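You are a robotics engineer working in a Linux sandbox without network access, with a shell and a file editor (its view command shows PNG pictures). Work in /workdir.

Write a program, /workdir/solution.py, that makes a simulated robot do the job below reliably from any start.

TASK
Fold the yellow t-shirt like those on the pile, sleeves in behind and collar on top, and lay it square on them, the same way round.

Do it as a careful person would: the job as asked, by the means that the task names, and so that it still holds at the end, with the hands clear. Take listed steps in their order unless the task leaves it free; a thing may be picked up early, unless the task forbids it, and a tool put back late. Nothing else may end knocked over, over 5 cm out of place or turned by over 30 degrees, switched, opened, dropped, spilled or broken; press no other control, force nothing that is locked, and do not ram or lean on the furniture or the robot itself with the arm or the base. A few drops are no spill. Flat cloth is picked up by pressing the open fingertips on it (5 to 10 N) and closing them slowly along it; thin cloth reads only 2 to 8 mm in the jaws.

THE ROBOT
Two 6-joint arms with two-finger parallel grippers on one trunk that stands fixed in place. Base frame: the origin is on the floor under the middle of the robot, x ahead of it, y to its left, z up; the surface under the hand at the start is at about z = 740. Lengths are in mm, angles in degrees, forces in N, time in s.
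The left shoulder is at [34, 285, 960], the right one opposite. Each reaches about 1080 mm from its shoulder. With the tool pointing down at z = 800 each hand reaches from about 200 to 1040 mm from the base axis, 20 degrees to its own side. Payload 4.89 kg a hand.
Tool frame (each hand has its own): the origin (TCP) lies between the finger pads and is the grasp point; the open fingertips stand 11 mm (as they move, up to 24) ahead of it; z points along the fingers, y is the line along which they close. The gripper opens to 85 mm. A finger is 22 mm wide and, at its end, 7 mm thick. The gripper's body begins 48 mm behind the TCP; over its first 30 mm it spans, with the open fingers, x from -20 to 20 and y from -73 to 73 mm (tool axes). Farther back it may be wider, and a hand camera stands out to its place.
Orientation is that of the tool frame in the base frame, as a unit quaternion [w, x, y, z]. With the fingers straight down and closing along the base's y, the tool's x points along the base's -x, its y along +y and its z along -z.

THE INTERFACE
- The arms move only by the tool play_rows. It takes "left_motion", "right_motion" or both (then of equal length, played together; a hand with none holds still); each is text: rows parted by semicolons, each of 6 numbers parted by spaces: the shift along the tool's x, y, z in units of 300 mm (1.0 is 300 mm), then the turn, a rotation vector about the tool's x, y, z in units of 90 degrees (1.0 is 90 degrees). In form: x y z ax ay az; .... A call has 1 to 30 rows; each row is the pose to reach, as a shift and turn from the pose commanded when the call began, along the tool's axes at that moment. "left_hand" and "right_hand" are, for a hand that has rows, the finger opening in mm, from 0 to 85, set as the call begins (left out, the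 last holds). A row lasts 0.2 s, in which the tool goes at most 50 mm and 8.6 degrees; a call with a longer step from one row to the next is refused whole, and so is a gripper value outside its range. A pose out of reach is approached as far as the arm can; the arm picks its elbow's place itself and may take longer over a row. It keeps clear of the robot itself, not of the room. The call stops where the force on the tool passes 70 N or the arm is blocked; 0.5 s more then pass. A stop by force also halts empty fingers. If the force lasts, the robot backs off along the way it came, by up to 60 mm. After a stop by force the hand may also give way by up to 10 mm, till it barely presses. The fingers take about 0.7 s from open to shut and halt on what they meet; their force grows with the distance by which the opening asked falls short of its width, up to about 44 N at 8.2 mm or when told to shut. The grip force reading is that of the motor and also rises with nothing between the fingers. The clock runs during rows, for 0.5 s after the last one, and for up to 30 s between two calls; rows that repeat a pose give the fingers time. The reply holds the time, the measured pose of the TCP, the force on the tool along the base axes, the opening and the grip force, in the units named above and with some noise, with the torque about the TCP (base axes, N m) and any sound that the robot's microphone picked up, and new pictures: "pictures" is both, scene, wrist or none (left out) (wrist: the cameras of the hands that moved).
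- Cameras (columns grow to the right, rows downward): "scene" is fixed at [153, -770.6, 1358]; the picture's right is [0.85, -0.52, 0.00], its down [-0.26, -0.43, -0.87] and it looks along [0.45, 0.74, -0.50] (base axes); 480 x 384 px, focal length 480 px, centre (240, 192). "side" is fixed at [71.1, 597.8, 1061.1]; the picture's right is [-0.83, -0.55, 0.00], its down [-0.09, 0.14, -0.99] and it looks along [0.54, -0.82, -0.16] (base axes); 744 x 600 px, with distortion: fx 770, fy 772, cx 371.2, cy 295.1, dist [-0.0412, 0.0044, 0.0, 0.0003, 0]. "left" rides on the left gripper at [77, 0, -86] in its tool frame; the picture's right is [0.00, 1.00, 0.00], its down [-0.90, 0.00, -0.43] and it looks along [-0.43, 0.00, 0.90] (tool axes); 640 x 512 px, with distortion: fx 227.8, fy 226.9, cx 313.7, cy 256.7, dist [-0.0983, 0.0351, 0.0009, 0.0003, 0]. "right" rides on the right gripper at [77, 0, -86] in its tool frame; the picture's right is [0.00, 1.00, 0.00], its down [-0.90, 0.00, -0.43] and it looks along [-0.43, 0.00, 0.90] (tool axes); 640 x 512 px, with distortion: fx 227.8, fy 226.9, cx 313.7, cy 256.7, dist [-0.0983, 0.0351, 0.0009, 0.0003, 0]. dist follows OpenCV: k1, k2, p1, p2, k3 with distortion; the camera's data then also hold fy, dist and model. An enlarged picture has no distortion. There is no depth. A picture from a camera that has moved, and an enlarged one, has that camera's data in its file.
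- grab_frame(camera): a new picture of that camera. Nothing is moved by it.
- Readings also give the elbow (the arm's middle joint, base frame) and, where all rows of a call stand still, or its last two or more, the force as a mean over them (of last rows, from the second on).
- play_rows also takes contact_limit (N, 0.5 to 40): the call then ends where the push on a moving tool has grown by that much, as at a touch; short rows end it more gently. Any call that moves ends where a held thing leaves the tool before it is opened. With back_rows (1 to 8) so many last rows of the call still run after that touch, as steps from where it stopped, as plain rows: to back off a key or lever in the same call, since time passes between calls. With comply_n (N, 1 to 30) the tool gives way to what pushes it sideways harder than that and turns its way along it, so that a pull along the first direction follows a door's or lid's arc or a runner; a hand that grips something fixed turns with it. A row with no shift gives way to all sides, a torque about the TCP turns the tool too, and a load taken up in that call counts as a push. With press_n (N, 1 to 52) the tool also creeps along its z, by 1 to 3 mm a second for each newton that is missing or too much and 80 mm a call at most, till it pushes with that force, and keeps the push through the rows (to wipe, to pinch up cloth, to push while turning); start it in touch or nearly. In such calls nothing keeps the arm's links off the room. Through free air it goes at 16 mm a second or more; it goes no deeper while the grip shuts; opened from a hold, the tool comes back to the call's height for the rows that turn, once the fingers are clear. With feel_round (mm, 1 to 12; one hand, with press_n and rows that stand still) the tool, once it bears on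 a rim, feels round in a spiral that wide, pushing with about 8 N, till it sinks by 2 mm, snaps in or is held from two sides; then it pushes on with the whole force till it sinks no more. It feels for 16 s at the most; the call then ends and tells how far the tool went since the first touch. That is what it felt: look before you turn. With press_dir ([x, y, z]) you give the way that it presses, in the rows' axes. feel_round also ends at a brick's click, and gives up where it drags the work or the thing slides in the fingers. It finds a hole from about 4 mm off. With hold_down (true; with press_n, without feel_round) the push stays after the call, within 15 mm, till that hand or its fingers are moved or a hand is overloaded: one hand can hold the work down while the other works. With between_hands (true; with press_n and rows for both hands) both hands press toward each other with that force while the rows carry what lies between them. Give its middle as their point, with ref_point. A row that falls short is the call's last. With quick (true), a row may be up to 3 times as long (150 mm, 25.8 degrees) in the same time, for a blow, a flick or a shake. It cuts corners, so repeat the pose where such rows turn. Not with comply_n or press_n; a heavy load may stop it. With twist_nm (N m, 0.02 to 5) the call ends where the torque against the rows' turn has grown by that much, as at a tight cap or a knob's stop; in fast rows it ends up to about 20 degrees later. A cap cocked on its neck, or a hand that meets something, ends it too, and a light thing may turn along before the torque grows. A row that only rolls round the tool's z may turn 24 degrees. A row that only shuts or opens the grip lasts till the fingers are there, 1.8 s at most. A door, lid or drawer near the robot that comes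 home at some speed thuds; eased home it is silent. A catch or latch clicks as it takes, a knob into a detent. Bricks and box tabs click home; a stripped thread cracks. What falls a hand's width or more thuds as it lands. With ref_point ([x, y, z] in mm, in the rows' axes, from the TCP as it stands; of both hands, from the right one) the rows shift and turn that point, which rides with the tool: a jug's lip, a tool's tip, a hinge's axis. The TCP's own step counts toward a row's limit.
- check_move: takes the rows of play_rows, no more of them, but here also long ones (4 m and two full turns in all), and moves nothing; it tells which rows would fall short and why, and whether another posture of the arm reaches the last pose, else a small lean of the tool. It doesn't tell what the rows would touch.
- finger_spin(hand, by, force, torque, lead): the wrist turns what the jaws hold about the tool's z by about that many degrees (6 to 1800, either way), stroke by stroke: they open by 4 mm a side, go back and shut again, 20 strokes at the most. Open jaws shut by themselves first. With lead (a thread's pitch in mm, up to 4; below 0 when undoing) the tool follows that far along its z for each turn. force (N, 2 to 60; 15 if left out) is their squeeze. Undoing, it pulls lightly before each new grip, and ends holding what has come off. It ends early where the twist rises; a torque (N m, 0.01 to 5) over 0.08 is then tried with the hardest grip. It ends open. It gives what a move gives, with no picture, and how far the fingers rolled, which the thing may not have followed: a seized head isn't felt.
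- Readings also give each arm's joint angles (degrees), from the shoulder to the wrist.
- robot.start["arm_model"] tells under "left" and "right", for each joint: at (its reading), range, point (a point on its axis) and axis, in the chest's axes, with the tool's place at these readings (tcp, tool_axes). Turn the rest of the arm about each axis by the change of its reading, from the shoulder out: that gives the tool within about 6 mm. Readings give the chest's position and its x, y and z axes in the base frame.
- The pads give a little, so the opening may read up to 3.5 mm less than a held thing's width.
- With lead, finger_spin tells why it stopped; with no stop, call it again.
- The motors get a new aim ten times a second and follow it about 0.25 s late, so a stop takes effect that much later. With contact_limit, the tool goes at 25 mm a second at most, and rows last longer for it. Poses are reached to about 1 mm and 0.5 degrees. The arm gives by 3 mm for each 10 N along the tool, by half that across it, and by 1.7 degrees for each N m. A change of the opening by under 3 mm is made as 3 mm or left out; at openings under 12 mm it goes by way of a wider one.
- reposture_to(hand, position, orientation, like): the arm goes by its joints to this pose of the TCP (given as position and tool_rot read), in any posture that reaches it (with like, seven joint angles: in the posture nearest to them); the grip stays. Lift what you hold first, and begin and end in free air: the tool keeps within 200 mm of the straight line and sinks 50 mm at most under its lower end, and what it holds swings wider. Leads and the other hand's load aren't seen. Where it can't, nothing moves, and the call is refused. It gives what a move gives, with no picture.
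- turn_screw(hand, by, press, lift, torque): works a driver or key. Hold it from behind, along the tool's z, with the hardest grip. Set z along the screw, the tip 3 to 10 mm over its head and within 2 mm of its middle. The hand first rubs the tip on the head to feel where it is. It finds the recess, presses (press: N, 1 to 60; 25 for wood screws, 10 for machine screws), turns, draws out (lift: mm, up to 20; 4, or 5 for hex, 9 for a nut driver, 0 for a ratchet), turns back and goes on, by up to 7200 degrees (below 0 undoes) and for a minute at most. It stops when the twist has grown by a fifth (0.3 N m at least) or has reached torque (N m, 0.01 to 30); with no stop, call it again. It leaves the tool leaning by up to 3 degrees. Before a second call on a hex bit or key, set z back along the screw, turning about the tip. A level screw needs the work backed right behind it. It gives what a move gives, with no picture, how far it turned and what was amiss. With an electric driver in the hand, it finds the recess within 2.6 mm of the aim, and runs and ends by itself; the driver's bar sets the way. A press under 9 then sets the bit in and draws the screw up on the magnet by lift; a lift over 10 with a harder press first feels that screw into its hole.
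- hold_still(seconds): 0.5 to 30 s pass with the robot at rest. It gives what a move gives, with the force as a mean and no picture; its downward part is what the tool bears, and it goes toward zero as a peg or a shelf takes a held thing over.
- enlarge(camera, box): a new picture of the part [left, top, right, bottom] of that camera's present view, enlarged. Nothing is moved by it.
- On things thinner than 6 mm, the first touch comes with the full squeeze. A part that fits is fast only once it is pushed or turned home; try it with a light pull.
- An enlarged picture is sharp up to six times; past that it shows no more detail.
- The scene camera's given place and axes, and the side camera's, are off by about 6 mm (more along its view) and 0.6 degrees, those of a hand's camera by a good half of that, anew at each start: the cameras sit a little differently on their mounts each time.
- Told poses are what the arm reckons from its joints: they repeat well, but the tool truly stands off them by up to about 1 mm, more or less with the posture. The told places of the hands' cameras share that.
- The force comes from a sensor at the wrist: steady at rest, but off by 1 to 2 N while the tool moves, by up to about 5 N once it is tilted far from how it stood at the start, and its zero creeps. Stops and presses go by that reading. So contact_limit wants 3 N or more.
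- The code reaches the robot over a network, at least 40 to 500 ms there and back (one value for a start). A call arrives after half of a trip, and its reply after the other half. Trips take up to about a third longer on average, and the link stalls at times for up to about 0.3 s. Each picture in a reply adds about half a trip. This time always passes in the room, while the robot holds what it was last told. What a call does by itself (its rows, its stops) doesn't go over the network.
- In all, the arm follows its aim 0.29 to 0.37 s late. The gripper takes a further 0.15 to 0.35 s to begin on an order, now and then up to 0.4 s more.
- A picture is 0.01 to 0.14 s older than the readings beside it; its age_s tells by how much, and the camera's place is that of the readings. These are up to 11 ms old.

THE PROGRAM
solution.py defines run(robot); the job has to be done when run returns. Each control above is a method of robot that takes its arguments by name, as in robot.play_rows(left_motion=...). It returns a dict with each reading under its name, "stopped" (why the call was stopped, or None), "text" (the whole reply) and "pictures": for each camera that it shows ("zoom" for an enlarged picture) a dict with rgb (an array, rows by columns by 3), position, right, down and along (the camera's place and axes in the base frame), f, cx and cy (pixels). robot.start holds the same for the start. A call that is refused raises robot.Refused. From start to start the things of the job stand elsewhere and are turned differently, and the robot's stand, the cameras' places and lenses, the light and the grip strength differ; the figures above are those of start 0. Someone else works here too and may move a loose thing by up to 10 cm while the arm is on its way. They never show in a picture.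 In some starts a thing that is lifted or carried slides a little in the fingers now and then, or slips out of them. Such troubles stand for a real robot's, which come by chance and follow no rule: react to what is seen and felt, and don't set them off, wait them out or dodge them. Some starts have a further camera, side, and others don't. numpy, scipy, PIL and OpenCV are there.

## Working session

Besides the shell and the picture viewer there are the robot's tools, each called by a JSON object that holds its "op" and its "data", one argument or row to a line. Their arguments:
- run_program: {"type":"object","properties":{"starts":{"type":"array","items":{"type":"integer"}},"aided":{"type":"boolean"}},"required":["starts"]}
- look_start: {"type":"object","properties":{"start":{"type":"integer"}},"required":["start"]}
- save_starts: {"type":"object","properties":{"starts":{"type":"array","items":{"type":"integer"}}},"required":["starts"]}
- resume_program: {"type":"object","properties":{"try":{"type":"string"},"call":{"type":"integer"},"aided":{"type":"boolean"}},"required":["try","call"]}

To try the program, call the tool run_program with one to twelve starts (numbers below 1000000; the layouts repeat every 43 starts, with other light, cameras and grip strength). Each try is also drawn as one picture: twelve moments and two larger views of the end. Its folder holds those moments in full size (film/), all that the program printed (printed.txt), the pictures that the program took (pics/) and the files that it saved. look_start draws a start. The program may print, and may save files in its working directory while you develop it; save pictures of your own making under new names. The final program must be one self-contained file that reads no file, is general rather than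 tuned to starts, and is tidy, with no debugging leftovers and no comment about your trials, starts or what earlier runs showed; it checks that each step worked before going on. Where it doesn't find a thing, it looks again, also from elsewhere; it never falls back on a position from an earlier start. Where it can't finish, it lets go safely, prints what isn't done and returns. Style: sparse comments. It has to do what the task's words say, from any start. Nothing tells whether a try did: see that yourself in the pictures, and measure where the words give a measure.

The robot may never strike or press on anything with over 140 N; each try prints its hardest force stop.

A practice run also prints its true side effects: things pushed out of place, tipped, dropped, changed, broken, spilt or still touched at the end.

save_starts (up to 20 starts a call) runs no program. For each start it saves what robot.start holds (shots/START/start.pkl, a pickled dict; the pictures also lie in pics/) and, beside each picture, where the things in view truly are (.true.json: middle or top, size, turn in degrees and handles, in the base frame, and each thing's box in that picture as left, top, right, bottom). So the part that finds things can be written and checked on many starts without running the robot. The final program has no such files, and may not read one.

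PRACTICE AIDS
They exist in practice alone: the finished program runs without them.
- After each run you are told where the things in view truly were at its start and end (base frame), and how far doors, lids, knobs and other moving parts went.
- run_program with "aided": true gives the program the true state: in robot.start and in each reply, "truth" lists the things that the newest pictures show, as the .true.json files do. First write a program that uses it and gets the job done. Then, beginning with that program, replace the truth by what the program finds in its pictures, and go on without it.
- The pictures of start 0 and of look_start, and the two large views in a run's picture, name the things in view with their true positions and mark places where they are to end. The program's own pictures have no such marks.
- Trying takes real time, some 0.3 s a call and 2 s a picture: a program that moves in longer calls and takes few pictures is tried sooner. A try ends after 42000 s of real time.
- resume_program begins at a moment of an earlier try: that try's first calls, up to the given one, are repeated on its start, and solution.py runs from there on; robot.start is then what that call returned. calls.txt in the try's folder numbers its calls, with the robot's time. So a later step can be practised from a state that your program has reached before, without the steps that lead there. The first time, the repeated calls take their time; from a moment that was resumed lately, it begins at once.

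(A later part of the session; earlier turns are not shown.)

View /tmp/s.png

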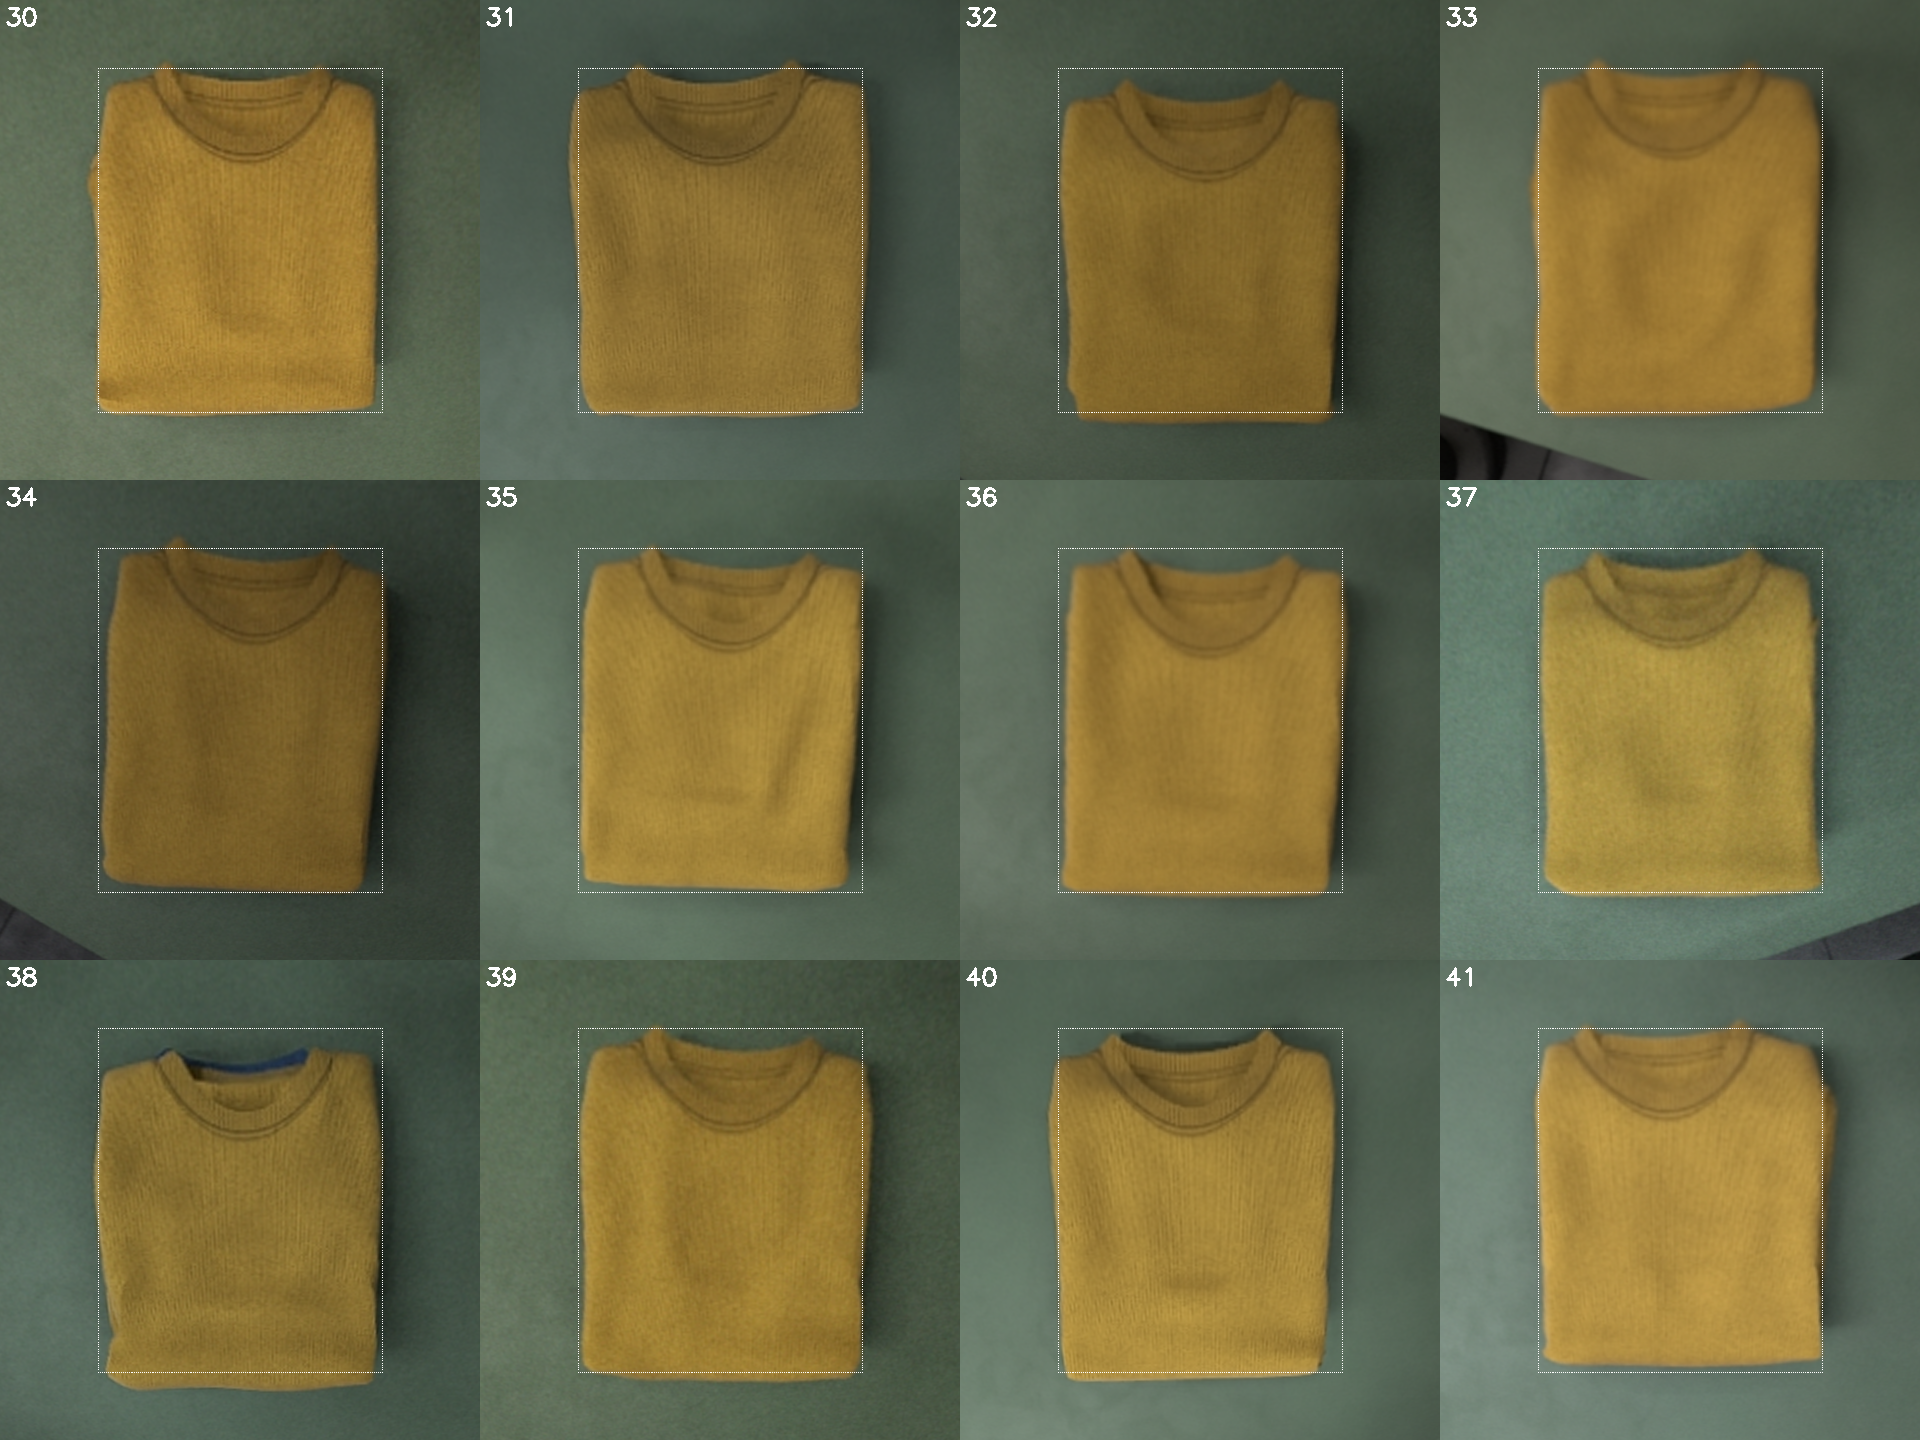

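```bash
cd /workdir && cmp dev/main.py solution.py && wc solution.py && sed -n 1,420p solution.py
```

```text
  821  4500 38574 solution.py
"""Folds the yellow t-shirt like those on the pile and lays it square on them.

The shirt lies back up. Its sides are folded in and its hem is folded up to the
collar. The pack is then turned round on the table, lifted by the fold with both
hands and drawn over the pile, which brings the collar on top.
"""
from collections import namedtuple
from contextlib import suppress

import cv2
import numpy as np
from scipy.ndimage import distance_transform_edt, map_coordinates
from scipy.optimize import least_squares
from scipy.spatial import cKDTree
from scipy.spatial.transform import Rotation
from scipy.stats import theilslopes

HANDS = ('left', 'right')
SIDE = {'left': 1, 'right': -1}
OTHER = {'left': 'right', 'right': 'left'}
UP = np.array([0.0, 0.0, 1.0])

TABLE = 740.0
TIP = 24.0          # ends of the nearly shut fingers, ahead of the TCP
OPEN = 85.0
EMPTY = 0.7         # shut jaws read less than this with nothing in them
CELL = 1.5          # grid of the top views
THICKNESS = 21.0    # of a folded t-shirt
WRIST = 266.0       # from the fingertips back to the wrist
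LOOKOUTS = ((600, 0), (550, -400), (550, 400), (420, 0), (750, 0))


class Trouble(Exception):
    pass


class Stopped(Trouble):
    pass


# ---------------------------------------------------------------- geometry

def unit(v):
    return np.asarray(v, float) / np.linalg.norm(v)


def at(xy, z=0.0):
    return np.array([xy[0], xy[1], z], float)


def heading(v):
    return float(np.degrees(np.arctan2(v[1], v[0])))


def wrap(angle, period=360.0):
    return (angle + period / 2) % period - period / 2


def turn(axis, angle):
    return Rotation.from_rotvec(unit(axis) * np.radians(angle)).as_matrix()


def down(yaw):
    return turn(UP, yaw) @ np.diag([-1.0, 1.0, -1.0])


class Frame:
    """Level axes: u along the heading, v to its left."""

    def __init__(self, origin, yaw):
        self.origin, self.yaw = np.asarray(origin, float)[:2], yaw
        self.u = turn(UP, yaw)[:2, 0]
        self.v = turn(UP, yaw)[:2, 1]

    def __call__(self, u, v):
        return self.origin + u * self.u + v * self.v

    def local(self, points):
        offset = np.asarray(points)[..., :2] - self.origin
        return offset @ self.u, offset @ self.v

    def toward(self, other, share):
        return Frame(self.origin + share * (other.origin - self.origin), self.yaw + share * wrap(other.yaw - self.yaw))


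class Outline:
    """A garment's rim, with axes from the middle of its straight end to its collar end."""

    def __init__(self, rim, yaw, straight=0.8):
        self.rim = rim
        for _ in range(3):
            axes = Frame(rim.mean(axis=0), yaw)
            u, v = axes.local(rim)
            share = (u - u.min()) / np.ptp(u)
            flank = (share > 0.1) & (share < straight)
            mid = (v[flank].min() + v[flank].max()) / 2
            sides = {s: self.line(u, v, flank & (s * (v - mid) > 0)) for s in (1, -1)}
            yaw += np.degrees(np.arctan((sides[1][0] + sides[-1][0]) / 2))
        skew, base = self.line(v, u, (share < 0.3) & (abs(v - mid) < 0.35 * np.ptp(v[flank])))
        self.corner = {}
        for s, (slope, offset) in sides.items():
            across = offset + slope * base
            self.corner[s] = axes(base + skew * across, across)
        collar = v[u > u.max() - 16]
        self.neck = axes(u.max(), (collar.min() + collar.max()) / 2)
        self.axes = Frame((self.corner[1] + self.corner[-1]) / 2, yaw)
        self.end = Frame(self.axes.origin, heading(self.corner[1] - self.corner[-1]) - 90)
        self.end_width = np.linalg.norm(self.corner[1] - self.corner[-1])
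        self.width = sides[1][1] - sides[-1][1]
        self.length = self.axes.local(rim)[0].max()
        self.middle = Frame(self.axes(self.length / 2, 0), yaw)

    @staticmethod
    def line(x, y, chosen):
        if chosen.sum() < 8:
            raise Trouble('the garment shows no straight edges')
        return theilslopes(y[chosen], x[chosen])[:2]

    def overhang(self):
        u, v = self.axes.local(self.rim)
        return max(-u.min(), abs(v).max() - self.width / 2)


def centroid(rim):
    m = cv2.moments(rim.astype(np.float32))
    return np.array([m['m10'], m['m01']]) / m['m00']


def area(rim):
    return cv2.contourArea(rim.astype(np.float32))


def collar_heading(rim):
    """The heading of a flat or folded t-shirt: along its mirror line, to the narrower end."""
    tree, middle = cKDTree(rim), centroid(rim)

    def lopsided(yaw):
        axes = Frame(middle, yaw)
        return tree.query(rim[::3] - 2 * np.outer(axes.local(rim[::3])[1], axes.v))[0].mean()

    yaw = min(range(180), key=lopsided)
    u, v = Frame(middle, yaw).local(rim)
    backwards = np.ptp(v[u > u.max() - 10]) > np.ptp(v[u < u.min() + 10])
    return wrap(yaw + 180.0 * backwards)


# ---------------------------------------------------------------- vision

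class View:
    """A hand camera's picture, down to the row where the fingers begin."""

    def __init__(self, hand, reply):
        picture = reply['pictures'][hand]
        self.hand = hand
        self.focal = np.array([picture['f'], picture.get('fy', picture['f'])])
        self.centre = np.array([picture['cx'], picture['cy']])
        self.dist = np.asarray(picture.get('dist', np.zeros(5)), float)
        self.told = (np.asarray(picture['position'], float),
                     np.column_stack([picture[k] for k in ('right', 'down', 'along')]))
        self.origin, self.axes = self.told
        clear = 0.12 if reply[hand + '_opening'] > 75 else 0.06
        rgb = picture['rgb'][:int(self.centre[1] + clear * self.focal[1])].astype(np.float32)
        rgb = cv2.GaussianBlur(rgb, (0, 0), 0.8) + 4
        self.tint = rgb / rgb.sum(axis=2, keepdims=True)

    def remount(self, error):
        origin, axes = self.told
        self.origin = origin + axes @ error[:3]
        self.axes = axes @ Rotation.from_rotvec(error[3:], degrees=True).as_matrix()
        return self

    def yellow(self):
        red, green, blue = np.moveaxis(self.tint, 2, 0)
        return (red - blue > 0.16) & (red > green) & (green > blue + 0.05)

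    def other_colours(self):
        table = np.median(self.tint[~self.yellow()], axis=0)
        return ((np.linalg.norm(self.tint - table, axis=2) > 0.095)
                & (np.linalg.norm(self.tint - 1 / 3, axis=2) > 0.065) & ~self.yellow())

    def pixels(self, points):
        x, y, depth = np.moveaxis((points - self.origin) @ self.axes, -1, 0)
        x, y = x / np.maximum(depth, 1), y / np.maximum(depth, 1)
        r2 = np.minimum(x * x + y * y, 5)
        k1, k2, p1, p2, k3 = self.dist
        gain = 1 + r2 * (k1 + r2 * (k2 + r2 * k3)) + 2 * (p1 * y + p2 * x) * (r2 < 5)
        return np.stack([x * gain + p2 * r2, y * gain + p1 * r2], axis=-1) * self.focal + self.centre

    def shows(self, pixels, margin=1):
        limit = np.array(self.tint.shape[1::-1]) - 1 - margin
        return ((pixels > margin) & (pixels < limit)).all(axis=-1)

    def on_level(self, pixels, z):
        plain = cv2.undistortPoints(((pixels - self.centre) / self.focal)[:, None], np.eye(3), self.dist)
        rays = np.column_stack([plain[:, 0], np.ones(len(pixels))]) @ self.axes.T
        return self.origin + rays * ((z - self.origin[2]) / rays[:, 2:])


class TopView:
    """Where a colour lies on a level; each spot is taken from the camera most nearly over it."""

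    def __init__(self, views, colour, middle, z, radius=420):
        self.corner = np.asarray(middle[:2], float) - radius
        steps = np.arange(0, 2 * radius, CELL)
        x, y = np.meshgrid(self.corner[0] + steps, self.corner[1] + steps)
        points = np.dstack([x, y, np.full_like(x, z)])
        self.mask = np.zeros(x.shape, np.uint8)
        nearest = np.full(x.shape, np.inf)
        for view in views:
            pixels = view.pixels(points)
            away = np.hypot(x - view.origin[0], y - view.origin[1])
            better = view.shows(pixels) & (away < nearest)
            found = cv2.remap(colour(view).astype(np.float32), pixels.astype(np.float32), None, cv2.INTER_LINEAR)
            self.mask[better] = found[better] > 0.5
            nearest[better] = away[better]
        self.seen = np.isfinite(nearest)

    def rims(self, least=15000):
        mask = cv2.morphologyEx(self.mask, cv2.MORPH_OPEN, patch(4))
        contours = cv2.findContours(mask, cv2.RETR_EXTERNAL, cv2.CHAIN_APPROX_NONE)[0]
        rims = [self.corner + CELL * c[:, 0] for c in contours]
        return sorted((rim for rim in rims if area(rim) > least), key=area, reverse=True)

    def behind(self, other):
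        self.seen &= cv2.dilate(other.mask, patch(10)) == 0
        return self

    def differs_from(self, rim, by=12):
        wrong = (stencil(rim - self.corner, len(self.mask)) != self.mask) & self.seen
        return cv2.erode(wrong.astype(np.uint8), patch(by)).sum() > 20

    def best_fit(self, outline):
        """The outline, moved to where it covers most of the colour and least of anything else."""
        worth = np.where(self.seen, 2.0 * self.mask - 1, 0).astype(np.float32)
        fits = []
        for angle in range(-40, 41):
            rim = outline.rim @ turn(UP, angle)[:2, :2].T
            rim -= rim.min(axis=0)
            scores = cv2.matchTemplate(worth, stencil(rim, int(rim.max() / CELL) + 2), cv2.TM_CCORR)
            _, score, _, cell = cv2.minMaxLoc(scores)
            fits.append((score, rim + self.corner + CELL * np.array(cell), outline.axes.yaw + angle))
        return Outline(*max(fits, key=lambda fit: fit[0])[1:])


def stencil(rim, cells):
    return cv2.fillPoly(np.zeros((cells, cells), np.float32), [np.round(rim / CELL).astype(np.int32)], 1)


def patch(size):
    return np.ones((round(size / CELL),) * 2, np.uint8)


def calibrate(views):
    """Finds how each hand's camera sits on its mount, by making its views of the flat shirt agree."""
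    edges, fields = [], []
    for view in views:
        mask = view.yellow()
        contours = cv2.findContours(mask.astype(np.uint8), cv2.RETR_EXTERNAL, cv2.CHAIN_APPROX_NONE)[0]
        if not contours:
            return None
        edge = max(contours, key=cv2.contourArea)[::3, 0].astype(float)
        edges.append(edge[view.shows(edge, 4)])
        fields.append(cv2.GaussianBlur(distance_transform_edt(~mask) - distance_transform_edt(mask) + mask,
                                       (0, 0), 1))

    def carried(i, j):
        return views[j].pixels(views[i].on_level(edges[i], TABLE + 3))

    pairs = [(i, j, views[j].shows(carried(i, j), 12))
             for i in range(len(views)) for j in range(len(views)) if i != j]
    spread = np.array([3.0, 3.0, 5.0, 0.4, 0.4, 0.4])

    def mounts(x):
        return {'left': x[:6] * spread, 'right': x[6:] * spread}

    def misfit(x):
        for view in views:
            view.remount(mounts(x)[view.hand])
        return np.concatenate([x] + [map_coordinates(fields[j], carried(i, j)[shared].T[::-1], order=1, mode='nearest')
                                     for i, j, shared in pairs])

    fit = least_squares(misfit, np.zeros(12), loss='soft_l1', max_nfev=25)
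    return mounts(fit.x) if np.percentile(abs(fit.fun), 90) < 1.5 and abs(fit.x).max() < 4 else None


# ---------------------------------------------------------------- motion

class Arms:
    """Moves the hands; a pose is (place of the fingertips, rotation matrix)."""

    def __init__(self, robot):
        self.robot = robot
        self.reply = robot.start
        self.shoulder = {h: np.add(robot.start['chest position'], robot.start['arm_model'][h]['point'][0])
                         for h in HANDS}

    def pose(self, hand):
        w, x, y, z = self.reply[hand + '_tool_rot']
        rotation = Rotation.from_quat([x, y, z, w]).as_matrix()
        return self.reply[hand + '_position'] + TIP * rotation[:, 2], rotation

    def holding(self):
        return {h for h in HANDS if EMPTY < self.reply[h + '_opening'] < 15}

    def stretch(self, hand, tip, rotation):
        """How far the forearm's end would be from the shoulder."""
        wrist = tip - WRIST * rotation[:, 2] - self.shoulder[hand]
        swing = heading(wrist) + SIDE[hand] * np.degrees(np.arcsin(134 / max(np.hypot(*wrist[:2]), 135)))
        plane = Frame((0, 0), swing)
        end = wrist - 100 * unit(np.cross(rotation[:, 2], at(plane.v)))
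        return np.hypot(end[:2] @ plane.u, end[2])

    def within_reach(self, hand, tip, rotation, most=62):
        """The rotation, leaned no more than the arm needs to get there; None if it can't."""
        axis = np.cross(tip - self.shoulder[hand], UP)
        way = 1 if self.stretch(hand, tip, rotation) > 500 else -1
        for lean in range(most + 1):
            leaned = turn(axis, way * lean) @ rotation
            if 175 <= self.stretch(hand, tip, leaned) <= min(790 + 0.4 * lean, 813):
                return leaned
        return None

    def play(self, rows, grip=None, **options):
        for hand, steps in rows.items():
            options[hand + '_motion'] = '; '.join(' '.join('%.5f' % n for n in row) for row in steps)
            if grip is not None:
                options[hand + '_hand'] = float(grip)
        self.reply = self.robot.play_rows(**options)
        if self.reply['stopped']:
            raise Stopped(self.reply['stopped'])

    def stay(self, hands, rows=1, **options):
        self.play({h: np.zeros((rows, 6)) for h in hands}, **options)

    def press(self, hands, force):
        for _ in range(3):
            self.stay(hands, 5, press_n=force)
            if all(self.reply[h + '_contact_force'][2] > force / 2 for h in hands):
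                return

    def move(self, paths, step=45.0, grip=None, pictures='none', **options):
        """Takes the hands through their lists of poses together, by so many mm a row."""
        tracks = self.sample(paths, step)
        count = len(next(iter(tracks.values())))
        for first in range(0, count, 30):
            rows = {h: [self.row(h, *pose) for pose in track[first:first + 30]] for h, track in tracks.items()}
            self.play(rows, None if first else grip, pictures=pictures if first + 30 >= count else 'none', **options)
            for hand, track in tracks.items():
                if np.linalg.norm(track[:first + 30][-1][0] - self.pose(hand)[0]) > 25:
                    raise Stopped('the %s arm fell short' % hand)

    def shift(self, hands, offsets, **options):
        self.move({h: [(self.pose(h)[0] + offset, self.pose(h)[1]) for offset in offsets] for h in hands}, **options)

    def row(self, hand, tip, rotation):
        start, axes = self.pose(hand)
        shift = axes.T @ (tip - start - TIP * (rotation[:, 2] - axes[:, 2]))
        return np.append(shift / 300, Rotation.from_matrix(axes.T @ rotation).as_rotvec(degrees=True) / 90)

    def sample(self, paths, step):
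        legs = {}
        for hand, path in paths.items():
            knots = [self.pose(hand)] + [(tip, self.within_reach(hand, tip, r)) for tip, r in path]
            if any(r is None for _, r in knots):
                raise Trouble('the %s hand cannot reach that far' % hand)
            legs[hand] = [(p, r, q - p, Rotation.from_matrix(r.T @ s).as_rotvec())
                          for (p, r), (q, s) in zip(knots, knots[1:])]
        rows = np.max([[max(np.linalg.norm(shift) / step, np.degrees(np.linalg.norm(spin)) / 8, 1e-3)
                        for _, _, shift, spin in leg] for leg in legs.values()], axis=0)
        ends = np.cumsum(rows)
        tracks = {h: [] for h in legs}
        for t in np.linspace(0, ends[-1], int(np.ceil(ends[-1])) + 1)[1:]:
            i = min(np.searchsorted(ends, t), len(ends) - 1)
            share = 1 - (ends[i] - t) / rows[i]
            for hand, leg in legs.items():
                tip, rotation, shift, spin = leg[i]
                tracks[hand].append((tip + share * shift, rotation @ Rotation.from_rotvec(share * spin).as_matrix()))
        return tracks


def nearer_hand(place):
    return 'left' if place[1] > 0 else 'right'


def abreast(hand, yaw, lean, pitch=0.0):
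    """For hands side by side: jaws closing along the heading, camera and wrist leaning outward.

    A positive pitch points the fingers along the heading."""
    axes = Frame((0, 0), yaw)
    return turn(at(axes.v), -pitch) @ turn(at(axes.u), -SIDE[hand] * lean) @ down(yaw - SIDE[hand] * 90)


def trailing(first, last):
    """Stations, each (axes, z), along which a hanging cloth is drawn out flat."""
    (start, high), (end, low) = first, last
    return [(start.toward(end, s), low + (high - low) * (1 - s ** 1.4) ** 0.85) for s in np.linspace(0, 1, 13)]


# ---------------------------------------------------------------- the job

# A flap is taken a bite in from its edge, turned over its crease and laid down a little ahead.
# To clear the other arm, the wrist pitches forward at first and rolls inward at last.
Flap = namedtuple('Flap', 'edge outward bite crease ahead pitch roll', defaults=(0, 0))


class Job:
    def __init__(self, robot):
        self.arms = Arms(robot)
        self.mounts = {h: np.zeros(6) for h in HANDS}
        self.flat = self.shirt = self.pile = self.pile_top = None

    # looking

    def views(self, hands=HANDS):
        return [View(h, self.arms.reply).remount(self.mounts[h]) for h in hands]

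    def travel(self, goals, **options):
        """Up from the work, sideways, then to the goals, so that the hands pass each other clear."""
        for last_try in (False, True):
            paths = {}
```

```bash
cd /workdir && sed -n 420,1000p solution.py
```

```text
            paths = {}
            for hand, (goal, rotation) in goals.items():
                tip, now = self.arms.pose(hand)
                z = max(tip[2], TABLE + 130)
                across = at((0.7 * tip[0] + 0.3 * goal[0], goal[1]), max(z, goal[2] - 100))
                paths[hand] = [(at(tip, z), now), (across, rotation), (goal, rotation)]
            try:
                return self.arms.move(paths, **options)
            except Stopped:
                if last_try:
                    raise
                self.back_off()

    def back_off(self):
        """Raises the hands, away from the trunk and from each other."""
        for hand in HANDS:
            with suppress(Trouble):
                self.arms.shift([hand], [np.array([25, SIDE[hand] * 60, 90])], step=25)

    def look_from(self, place, height, apart=130, inward=0):
        self.travel({h: (at(place(32, SIDE[h] * apart), TABLE + height), down(place.yaw - SIDE[h] * inward))
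                     for h in HANDS}, grip=OPEN, pictures='wrist')
        return self.views()

    def yellow_rim(self, place, height, level):
        """Looks down on the shirt, and again from over its middle if it lies elsewhere."""
        place = Frame(place.origin, np.clip(wrap(place.yaw, 180), -35, 35))
        lookouts = list(LOOKOUTS)
        for _ in range(8):
            rims = TopView(self.look_from(place, height), View.yellow, place.origin, TABLE + level).rims()
            if rims:
                u, v = place.local(rims[0])
                middle = place((u.min() + u.max()) / 2, (v.min() + v.max()) / 2)
                if abs(place.local(middle)[0]) < 25 and abs(place.local(middle)[1]) < 110:
                    return rims[0]
                place = Frame(middle, place.yaw)
            elif lookouts:
                place, height = Frame(lookouts.pop(0), 0), 400
        raise Trouble('the yellow t-shirt is not to be seen')

    def see_shirt(self, straight):
        self.shirt = Outline(self.yellow_rim(self.shirt.middle, 400, 4), self.shirt.axes.yaw, straight)
        return self.shirt

    def see_pack(self, expected):
        rim = self.yellow_rim(expected, 280, 11)
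        yaw = expected.yaw + wrap(cv2.minAreaRect(rim.astype(np.float32))[2] - expected.yaw, 90)
        self.shirt = Outline(rim, yaw)
        self.check_pack()

    def find_shirt(self):
        place = Frame(LOOKOUTS[0], 0)
        for _ in range(3):
            rim = self.yellow_rim(place, 420, 3)
            place = Frame(centroid(rim), collar_heading(rim))
            if abs(place.yaw) > 60:
                raise Trouble('the t-shirt does not lie with its hem toward the robot')
            views = self.views() + self.look_from(place, 190, 110, 80) + self.look_from(place, 330, 190, -40)
            mounts = calibrate(views)
            if mounts:
                self.mounts = mounts
                break
        self.flat = self.shirt = Outline(self.yellow_rim(place, 400, 3), place.yaw, 0.5)

    def pile_rim(self, view, near, z, radius):
        """The nearest patch of another colour that has the size and shape of a folded t-shirt."""
        rims = [rim for rim in TopView([view], View.other_colours, near, z, radius).rims(0.1 * area(self.flat.rim))
                if 0.8 * area(cv2.convexHull(rim.astype(np.float32))) < area(rim) < 0.5 * area(self.flat.rim)]
        return min(rims, key=lambda rim: np.linalg.norm(centroid(rim) - near), default=None)

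    def look_down(self, place, z):
        """One hand's view from straight over a place, with the other hand out of the way."""
        hand = nearer_hand(place.origin)
        aside = (550, place.origin[1] - SIDE[hand] * 400)
        self.travel({hand: (at(place(50, 0), z), down(place.yaw)), OTHER[hand]: (at(aside, z), down(0))},
                    grip=OPEN, pictures='wrist')
        return self.views([hand])[0]

    def find_pile(self):
        known = [self.pile.middle.origin] if self.pile else []
        for lookout in (None,) + LOOKOUTS:
            if lookout:
                self.look_from(Frame(lookout, 0), 400)
            rims = [self.pile_rim(view, self.flat.middle.origin, TABLE + 30, 750) for view in self.views()]
            places = sorted((centroid(rim) for rim in rims if rim is not None),
                            key=lambda place: np.linalg.norm(place - self.flat.middle.origin))
            for place in known + places:
                if self.measure_pile(place):
                    return
            known = []
        raise Trouble('the pile is not to be seen')

    def measure_pile(self, place):
        """Crosses the sight lines to the top garment from beside and from above for its height."""
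        beside = self.look_down(Frame(place - (0, np.sign(place[1]) * 200), 0), TABLE + 340)
        first = self.pile_rim(beside, place, TABLE + 30, 350)
        if first is None:
            return False
        place = centroid(first)
        above = self.look_down(Frame(place, 0), TABLE + 280)
        second = self.pile_rim(above, place, TABLE + 30, 350)
        if second is None or abs(area(first) / area(second) - 1) > 0.2:
            return False
        rays = [at(centroid(rim), TABLE + 30) - view.origin for rim, view in ((first, beside), (second, above))]
        baseline = above.origin - beside.origin
        reach, miss = np.linalg.lstsq(np.column_stack([rays[0], -rays[1]]), baseline, rcond=None)[:2]
        level = above.origin[2] + reach[1] * rays[1][2]
        rim = self.pile_rim(above, place, level, 350)
        if rim is None or miss.sum() > 8 ** 2 or not TABLE < level < TABLE + 150:
            return False
        self.pile, self.pile_top = Outline(rim, collar_heading(rim)), level + THICKNESS / 2
        if abs(self.pile.axes.yaw) > 60:
            raise Trouble('the collars on the pile do not point away from the robot')
        return True

    def round_pile(self, view, radius):
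        where = self.pile.middle.origin, self.pile_top - THICKNESS / 2, radius
        return TopView([view], View.other_colours, *where).behind(TopView([view], View.yellow, *where))

    def pile_has_moved(self, view):
        return self.round_pile(view, 160).differs_from(self.pile.rim)

    def shirt_has_moved(self, hands, level, radius, by):
        return any(TopView([view], View.yellow, self.arms.pose(view.hand)[0], TABLE + level, radius)
                   .differs_from(self.shirt.rim, by) for view in self.views(hands))

    # handling cloth

    def pinch(self, grips, gap, level):
        """Closes the fingers on the cloth; False, with the hands raised, if it has moved or is missed."""
        arms, hands = self.arms, list(grips)
        arms.move({h: [(at((tip[0], arms.pose(h)[0][1]), TABLE + 220), r), (tip + 60 * UP, r), (tip, r)]
                   for h, (tip, r) in grips.items()}, grip=gap, pictures='wrist')
        if not self.shirt_has_moved(hands, level, 100, 10):
            arms.press(hands, 8.0)
            arms.stay(hands, 3, grip=0, press_n=8.0)
            if arms.holding() == set(hands):
                return True
            arms.stay(hands, grip=gap)
        arms.shift(hands, [60 * UP])
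        return False

    def carry(self, paths, step, **options):
        """Moves the hands with what they hold; False if it slips out of one."""
        held = self.arms.holding()
        try:
            self.arms.move(paths, step, **options)
        except Stopped:
            if self.arms.holding() == held:
                raise
        return self.arms.holding() == held

    def progress(self, paths):
        """The number of the pose on their paths that the hands are nearest to."""
        return int(np.argmin(np.sum([[np.linalg.norm(tip - self.arms.pose(h)[0]) for tip, _ in path]
                                     for h, path in paths.items()], axis=0)))

    def lay(self, paths, way, step, stroke=35):
        """Carries on to the end of the paths, opens a little and strokes the held edge flat."""
        hands = list(paths)
        while self.arms.holding():
            if self.carry({h: path[self.progress(paths):] for h, path in paths.items()}, step):
                self.arms.stay(hands, grip=25)
                self.arms.shift(hands, [at(5 * way, 4), at(stroke * way, 4), at(1.2 * stroke * way, 50)], step=15)
                return

    def fold_over(self, arcs, way, step):
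        """Lays the held edge over, or back where it was if it slips before the top of the arc."""
        back = {h: arc[::-1] + [(self.arms.pose(h)[0] + 5 * UP, self.arms.pose(h)[1])] for h, arc in arcs.items()}
        if self.carry(arcs, step) or self.progress(arcs) > 1.3 * self.progress(back):
            self.lay(arcs, way, step)
        else:
            self.lay(back, -way, step)

    def spin(self, target, force=5.0):
        """Presses the open fingers on the middle of the pack and slides it round; False if it has moved."""
        arms, source = self.arms, self.shirt.middle
        hand = nearer_hand(source.origin)
        angle = wrap(target.yaw - source.yaw)
        yaw = wrap(source.yaw, 180) - (90 * np.sign(angle) if abs(angle) > 60 else 0)
        aside = at((550, source.origin[1] - SIDE[hand] * 380), TABLE + 260)
        self.travel({hand: (at(source.origin, TABLE + 70), down(yaw)), OTHER[hand]: (aside, down(0))},
                    grip=OPEN, pictures='wrist')
        if self.shirt_has_moved([hand], 11, 150, 20):
            return False
        arms.move({hand: [(at(source.origin, TABLE + 2), down(yaw))]}, step=25)
        arms.stay([hand], 4, press_n=force)
        for shares in ((0.25, 0.5), (0.75, 1.0)):
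            z = arms.pose(hand)[0][2]
            arms.move({hand: [(at(source.toward(target, s).origin, z), down(yaw + s * angle))
                              for s in shares]}, step=12, press_n=force)
        arms.shift([hand], [80 * UP])
        return True

    # the steps

    def fold_sides(self):
        for side in (-1, 1):
            for attempt in range(5):
                axes, flaps = self.lying_out(side)
                if not flaps:
                    break
                if attempt == 4:
                    raise Trouble('a side does not stay folded in')
                try:
                    self.fold_side(side, axes, flaps)
                except Stopped:
                    self.let_go()
                self.see_shirt(0.5)

    def lying_out(self, side):
        """The shirt's axes and, by hand, that side's hem corner and sleeve if they are not folded in yet."""
        shirt, half = self.shirt, self.pile.width / 2
        hem = shirt.end.origin
        for s in (-1, 1):
            if s * (shirt.corner[s] - shirt.neck) @ shirt.end.v > self.flat.end_width / 2 - 25:
                hem = shirt.corner[s] - s * shirt.end.v * self.flat.end_width / 2
        axes = Frame(hem, heading(shirt.neck - hem))
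        u, v = axes.local(shirt.rim)
        sleeve_hand = 'left' if side > 0 else 'right'
        flaps = {}
        out = (side * v)[abs(u - 28) < 8].max(initial=0)
        if out > half + 20:
            flaps[OTHER[sleeve_hand]] = Flap(axes(28, side * out), side * axes.v, bite=22, crease=half - 2, ahead=6,
                                             pitch=7, roll=np.clip(-side * axes.yaw - 10, 0, 22))
        tip = shirt.rim[np.argmax(np.where(u > shirt.length / 2, side * v + 0.25 * u, -np.inf))]
        if side * axes.local(tip)[1] > half + 25:
            outward = unit(tip - centroid(shirt.rim[np.linalg.norm(shirt.rim - tip, axis=1) < 60]))
            flaps[sleeve_hand] = Flap(tip, outward, bite=30, crease=half + 6 - 1.5 * side, ahead=-14)
        return axes, flaps

    def fold_side(self, side, axes, flaps, gap=34):
        drag = gap / 2 - 2      # the closing fingers draw the whole shirt outward
        dip = 2.5               # sets the outer finger on the table, to catch the edge
        grips, arcs = {}, {}
        for hand, flap in flaps.items():
            skew = wrap(heading(flap.outward) - axes.yaw - side * 90)
            spot = flap.edge - (flap.bite - gap / 2) * flap.outward
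            radius = side * axes.local(flap.edge - flap.bite * flap.outward)[1] - flap.crease
            landing = 14 if SIDE[hand] == side == 1 else 10     # the second sleeve lands on the first
            arc = []
            for t in np.linspace(0, np.pi, 13):
                u = axes.local(spot)[0] + flap.ahead * (1 - np.cos(t)) / 2
                v = side * (flap.crease + drag + radius * np.cos(t))
                z = TABLE + 2 + 0.9 * radius * np.sin(t) + landing * t / np.pi
                roll = turn(at(axes.u), side * np.interp(t, (0, np.pi), (-dip, flap.roll)))
                pitch = turn(at(axes.v), flap.pitch * (1 - t / np.pi))
                arc.append((at(axes(u, v), z), roll @ pitch @ down(axes.yaw + skew * np.cos(t))))
            grips[hand], arcs[hand] = (at(spot, TABLE + 6), arc[0][1]), arc[1:]
        if self.pinch(grips, gap, 3):
            self.fold_over(arcs, -side * axes.v, 25)

    def fold_hem(self, gap=32, bite=24):
        for _ in range(4):
            strip = self.shirt = Outline(self.shirt.rim, self.shirt.axes.yaw)
            if strip.overhang() > 30 or strip.length < 0.9 * self.flat.length:
                raise Trouble('the folded sides do not make a straight strip')
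            axes, half = strip.axes, strip.end_width / 2 - 17
            crease = strip.length / 2 - 7.5
            radius, drag = crease - bite, gap / 2 - 2
            grips, arcs = {}, {}
            for hand in HANDS:
                spot = axes(bite - gap / 2, SIDE[hand] * half)
                grips[hand], arcs[hand] = (at(spot, TABLE + 10), abreast(hand, axes.yaw, 4, 8)), []
                for t in np.linspace(0, np.pi, 19)[1:]:
                    u = crease - drag - radius * np.cos(t) - 10 * t / np.pi
                    v = SIDE[hand] * (half + 3 * min(t, 1))
                    z = TABLE + 3 + 0.9 * radius * np.sin(t) + 18 * t / np.pi
                    arcs[hand].append((at(axes(u, v), z), abreast(hand, axes.yaw, 4, -25 * t / np.pi)))
            if self.pinch(grips, gap, 5):
                self.fold_over(arcs, axes.u, 30)
            if self.see_shirt(0.8).length < 0.7 * self.flat.length:
                return self.check_pack()
        raise Trouble('the hem does not stay folded up')

    def check_pack(self):
        pack, pile = self.shirt, self.pile
        if max(abs(pack.length - pile.length), abs(pack.width - pile.width)) > 35 or pack.overhang() > 22:
            raise Trouble('the folded t-shirt is not the shape of those on the pile')

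    def turn_round(self):
        """Turns the pack, where the table is known to be free, till its fold points as the pile's collars do."""
        target = Frame(self.flat.middle.origin, self.pile.axes.yaw + 180)
        for _ in range(4):
            if abs(wrap(self.shirt.axes.yaw - target.yaw)) < 20:
                return
            self.see_pack(target if self.spin(target) else self.shirt.middle)
        raise Trouble('the folded t-shirt does not turn')

    def lean(self, hand):
        return 4.0 if hand == nearer_hand(self.pile.middle.origin) else 15.0

    def carrying(self, stations, half):
        """The hands' paths for the fold to pass the stations; near the trunk the wrists lean away from it."""
        far = OTHER[nearer_hand(self.pile.middle.origin)]
        paths = {h: [] for h in HANDS}
        for axes, z in stations:
            room = min(axes(0, SIDE[far] * half)[0] - 390, axes(0, -SIDE[far] * half)[0] - 330)
            for pitch in np.arange(np.clip(room / 3, -42, 0), -43, -1):
                poses = {h: (at(axes(-0.22 * pitch, SIDE[h] * half), z), abreast(h, axes.yaw, self.lean(h), pitch))
                         for h in HANDS}
                leaned = self.arms.within_reach(far, *poses[far])
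                if leaned is None or (poses[far][0] - WRIST * leaned[:, 2])[0] > 405:
                    break
            for hand in HANDS:
                paths[hand].append(poses[hand])
        return paths

    def laying(self, pack, half):
        """Stations that trail the hanging pack over the pile from its collar end and set the fold down last."""
        askew = wrap(pack.end.yaw - heading(pack.neck - pack.end.origin))
        axes = Frame(self.pile.axes.origin, self.pile.axes.yaw - 0.7 * askew)
        last = 23 + (self.pile.length - pack.length) / 2
        for short in range(0, 100, 3):      # if the far hand can't get there, the near one goes a little ahead
            first, twist = pack.length + 12 - short, -SIDE[nearer_hand(axes.origin)] * min(short / 2.5, 11)
            over = (Frame(axes(first, 0), axes.yaw + twist), self.pile_top + pack.length)
            if all(self.arms.within_reach(h, *path[0], most=45 + min(short // 3, 10)) is not None
                   for h, path in self.carrying([over], half).items()):
                break
        return [over] + trailing((over[0], over[1] - 39), (Frame(axes(last, 0), axes.yaw), self.pile_top + 16))

    def lift_onto_pile(self, gap=48, bite=30):
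        """False, with the pack on the table, if the hold fails or the pile is lost from sight."""
        pack = self.shirt
        fold, half = Frame(pack.end.origin, wrap(pack.end.yaw + 180)), pack.end_width / 2 - 21
        grips = {h: (at(fold(gap / 2 - bite, SIDE[h] * (half - 3)), TABLE + 16 + 0.2 * self.lean(h)),
                     abreast(h, fold.yaw, self.lean(h), -15)) for h in HANDS}
        if not self.pinch(grips, gap, 11):
            return False
        rise = [(Frame(fold(-10 - 0.65 * pack.length * (1 - np.cos(t)), 0), fold.yaw),
                 TABLE + 8 + (pack.length - 35) * np.sin(t)) for t in np.linspace(0, np.pi / 2, 10)]
        route, passed = list(rise), 1
        for _ in range(3):
            (goal, high), *descent = self.laying(pack, half)
            route += [(route[-1][0].toward(goal, s), high) for s in np.linspace(0, 1, 13)]
            if not self.carry(self.carrying(route[passed:], half), 26, pictures='wrist'):
                break
            view, passed = self.views([nearer_hand(goal.origin)])[0], len(route)
            if not self.pile_has_moved(view):
                self.lay(self.carrying(descent, half), -self.pile.axes.u, 22, 25)
                return True
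            self.pile = self.round_pile(view, 280).best_fit(self.pile)
            if self.pile_has_moved(view):
                break
        reached = self.progress(self.carrying(route, half))
        back = route[min(reached, len(rise) - 1):reached + 1][::-1]
        axes, z = back[-1]
        back += trailing(back[-1], (Frame(axes(1.15 * (z - TABLE), 0), axes.yaw), TABLE + 16))
        self.lay(self.carrying(back, half), fold.u, 22, 25)
        return False

    def stack(self):
        for attempt in range(4):
            if self.pile_has_moved(self.look_down(self.pile.middle, TABLE + 280)):
                self.find_pile()
            if attempt:
                self.see_pack(self.shirt.middle)
            self.turn_round()
            if self.lift_onto_pile():
                return
        raise Trouble('the fingers get no lasting hold on the fold')

    def check_stack(self):
        middle = self.pile.middle
        view = self.look_down(middle, self.pile_top + 250)
        rims = TopView([view], View.yellow, middle.origin, self.pile_top + 12).rims()
        if not rims:
            raise Trouble('the t-shirt is not on the pile')
        self.shirt = Outline(rims[0], middle.yaw)
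        edges = [[extreme(middle.local(garment.rim), axis=1) for extreme in (np.min, np.max)]
                 for garment in (self.shirt, self.pile)]
        uncovered = TopView([view], View.other_colours, middle.origin, self.pile_top, 160).mask
        if abs(np.subtract(*edges)).max() > 25 or cv2.erode(uncovered, patch(25)).any():
            raise Trouble('its edges are more than 25 mm from those of the pile')
        if self.shirt.overhang() > 15:
            raise Trouble('a part of it sticks out')

    def let_go(self):
        """Sets down what is still held and takes the hands clear."""
        arms, hands = self.arms, self.arms.holding()
        if hands:
            with suppress(Trouble):
                drop = min(arms.pose(h)[0][2] for h in hands) - TABLE - 25
                arms.shift(hands, [-max(drop, 0) * UP], step=20, contact_limit=6)
            with suppress(Trouble):
                arms.stay(hands, grip=40)
        self.back_off()


def run(robot):
    job = Job(robot)
    steps = [('finding the t-shirt', job.find_shirt), ('finding the pile', job.find_pile),
             ('folding the sides in', job.fold_sides), ('folding the hem up', job.fold_hem),
             ('laying it on the pile', job.stack), ('getting it square on the pile', job.check_stack)]
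    for number, (_, step) in enumerate(steps):
        try:
            step()
        except (Trouble, robot.Refused) as why:
            with suppress(robot.Refused):
                job.let_go()
            print('Not done: %s (%s).' % (', '.join(name for name, _ in steps[number:]), why))
            return
```

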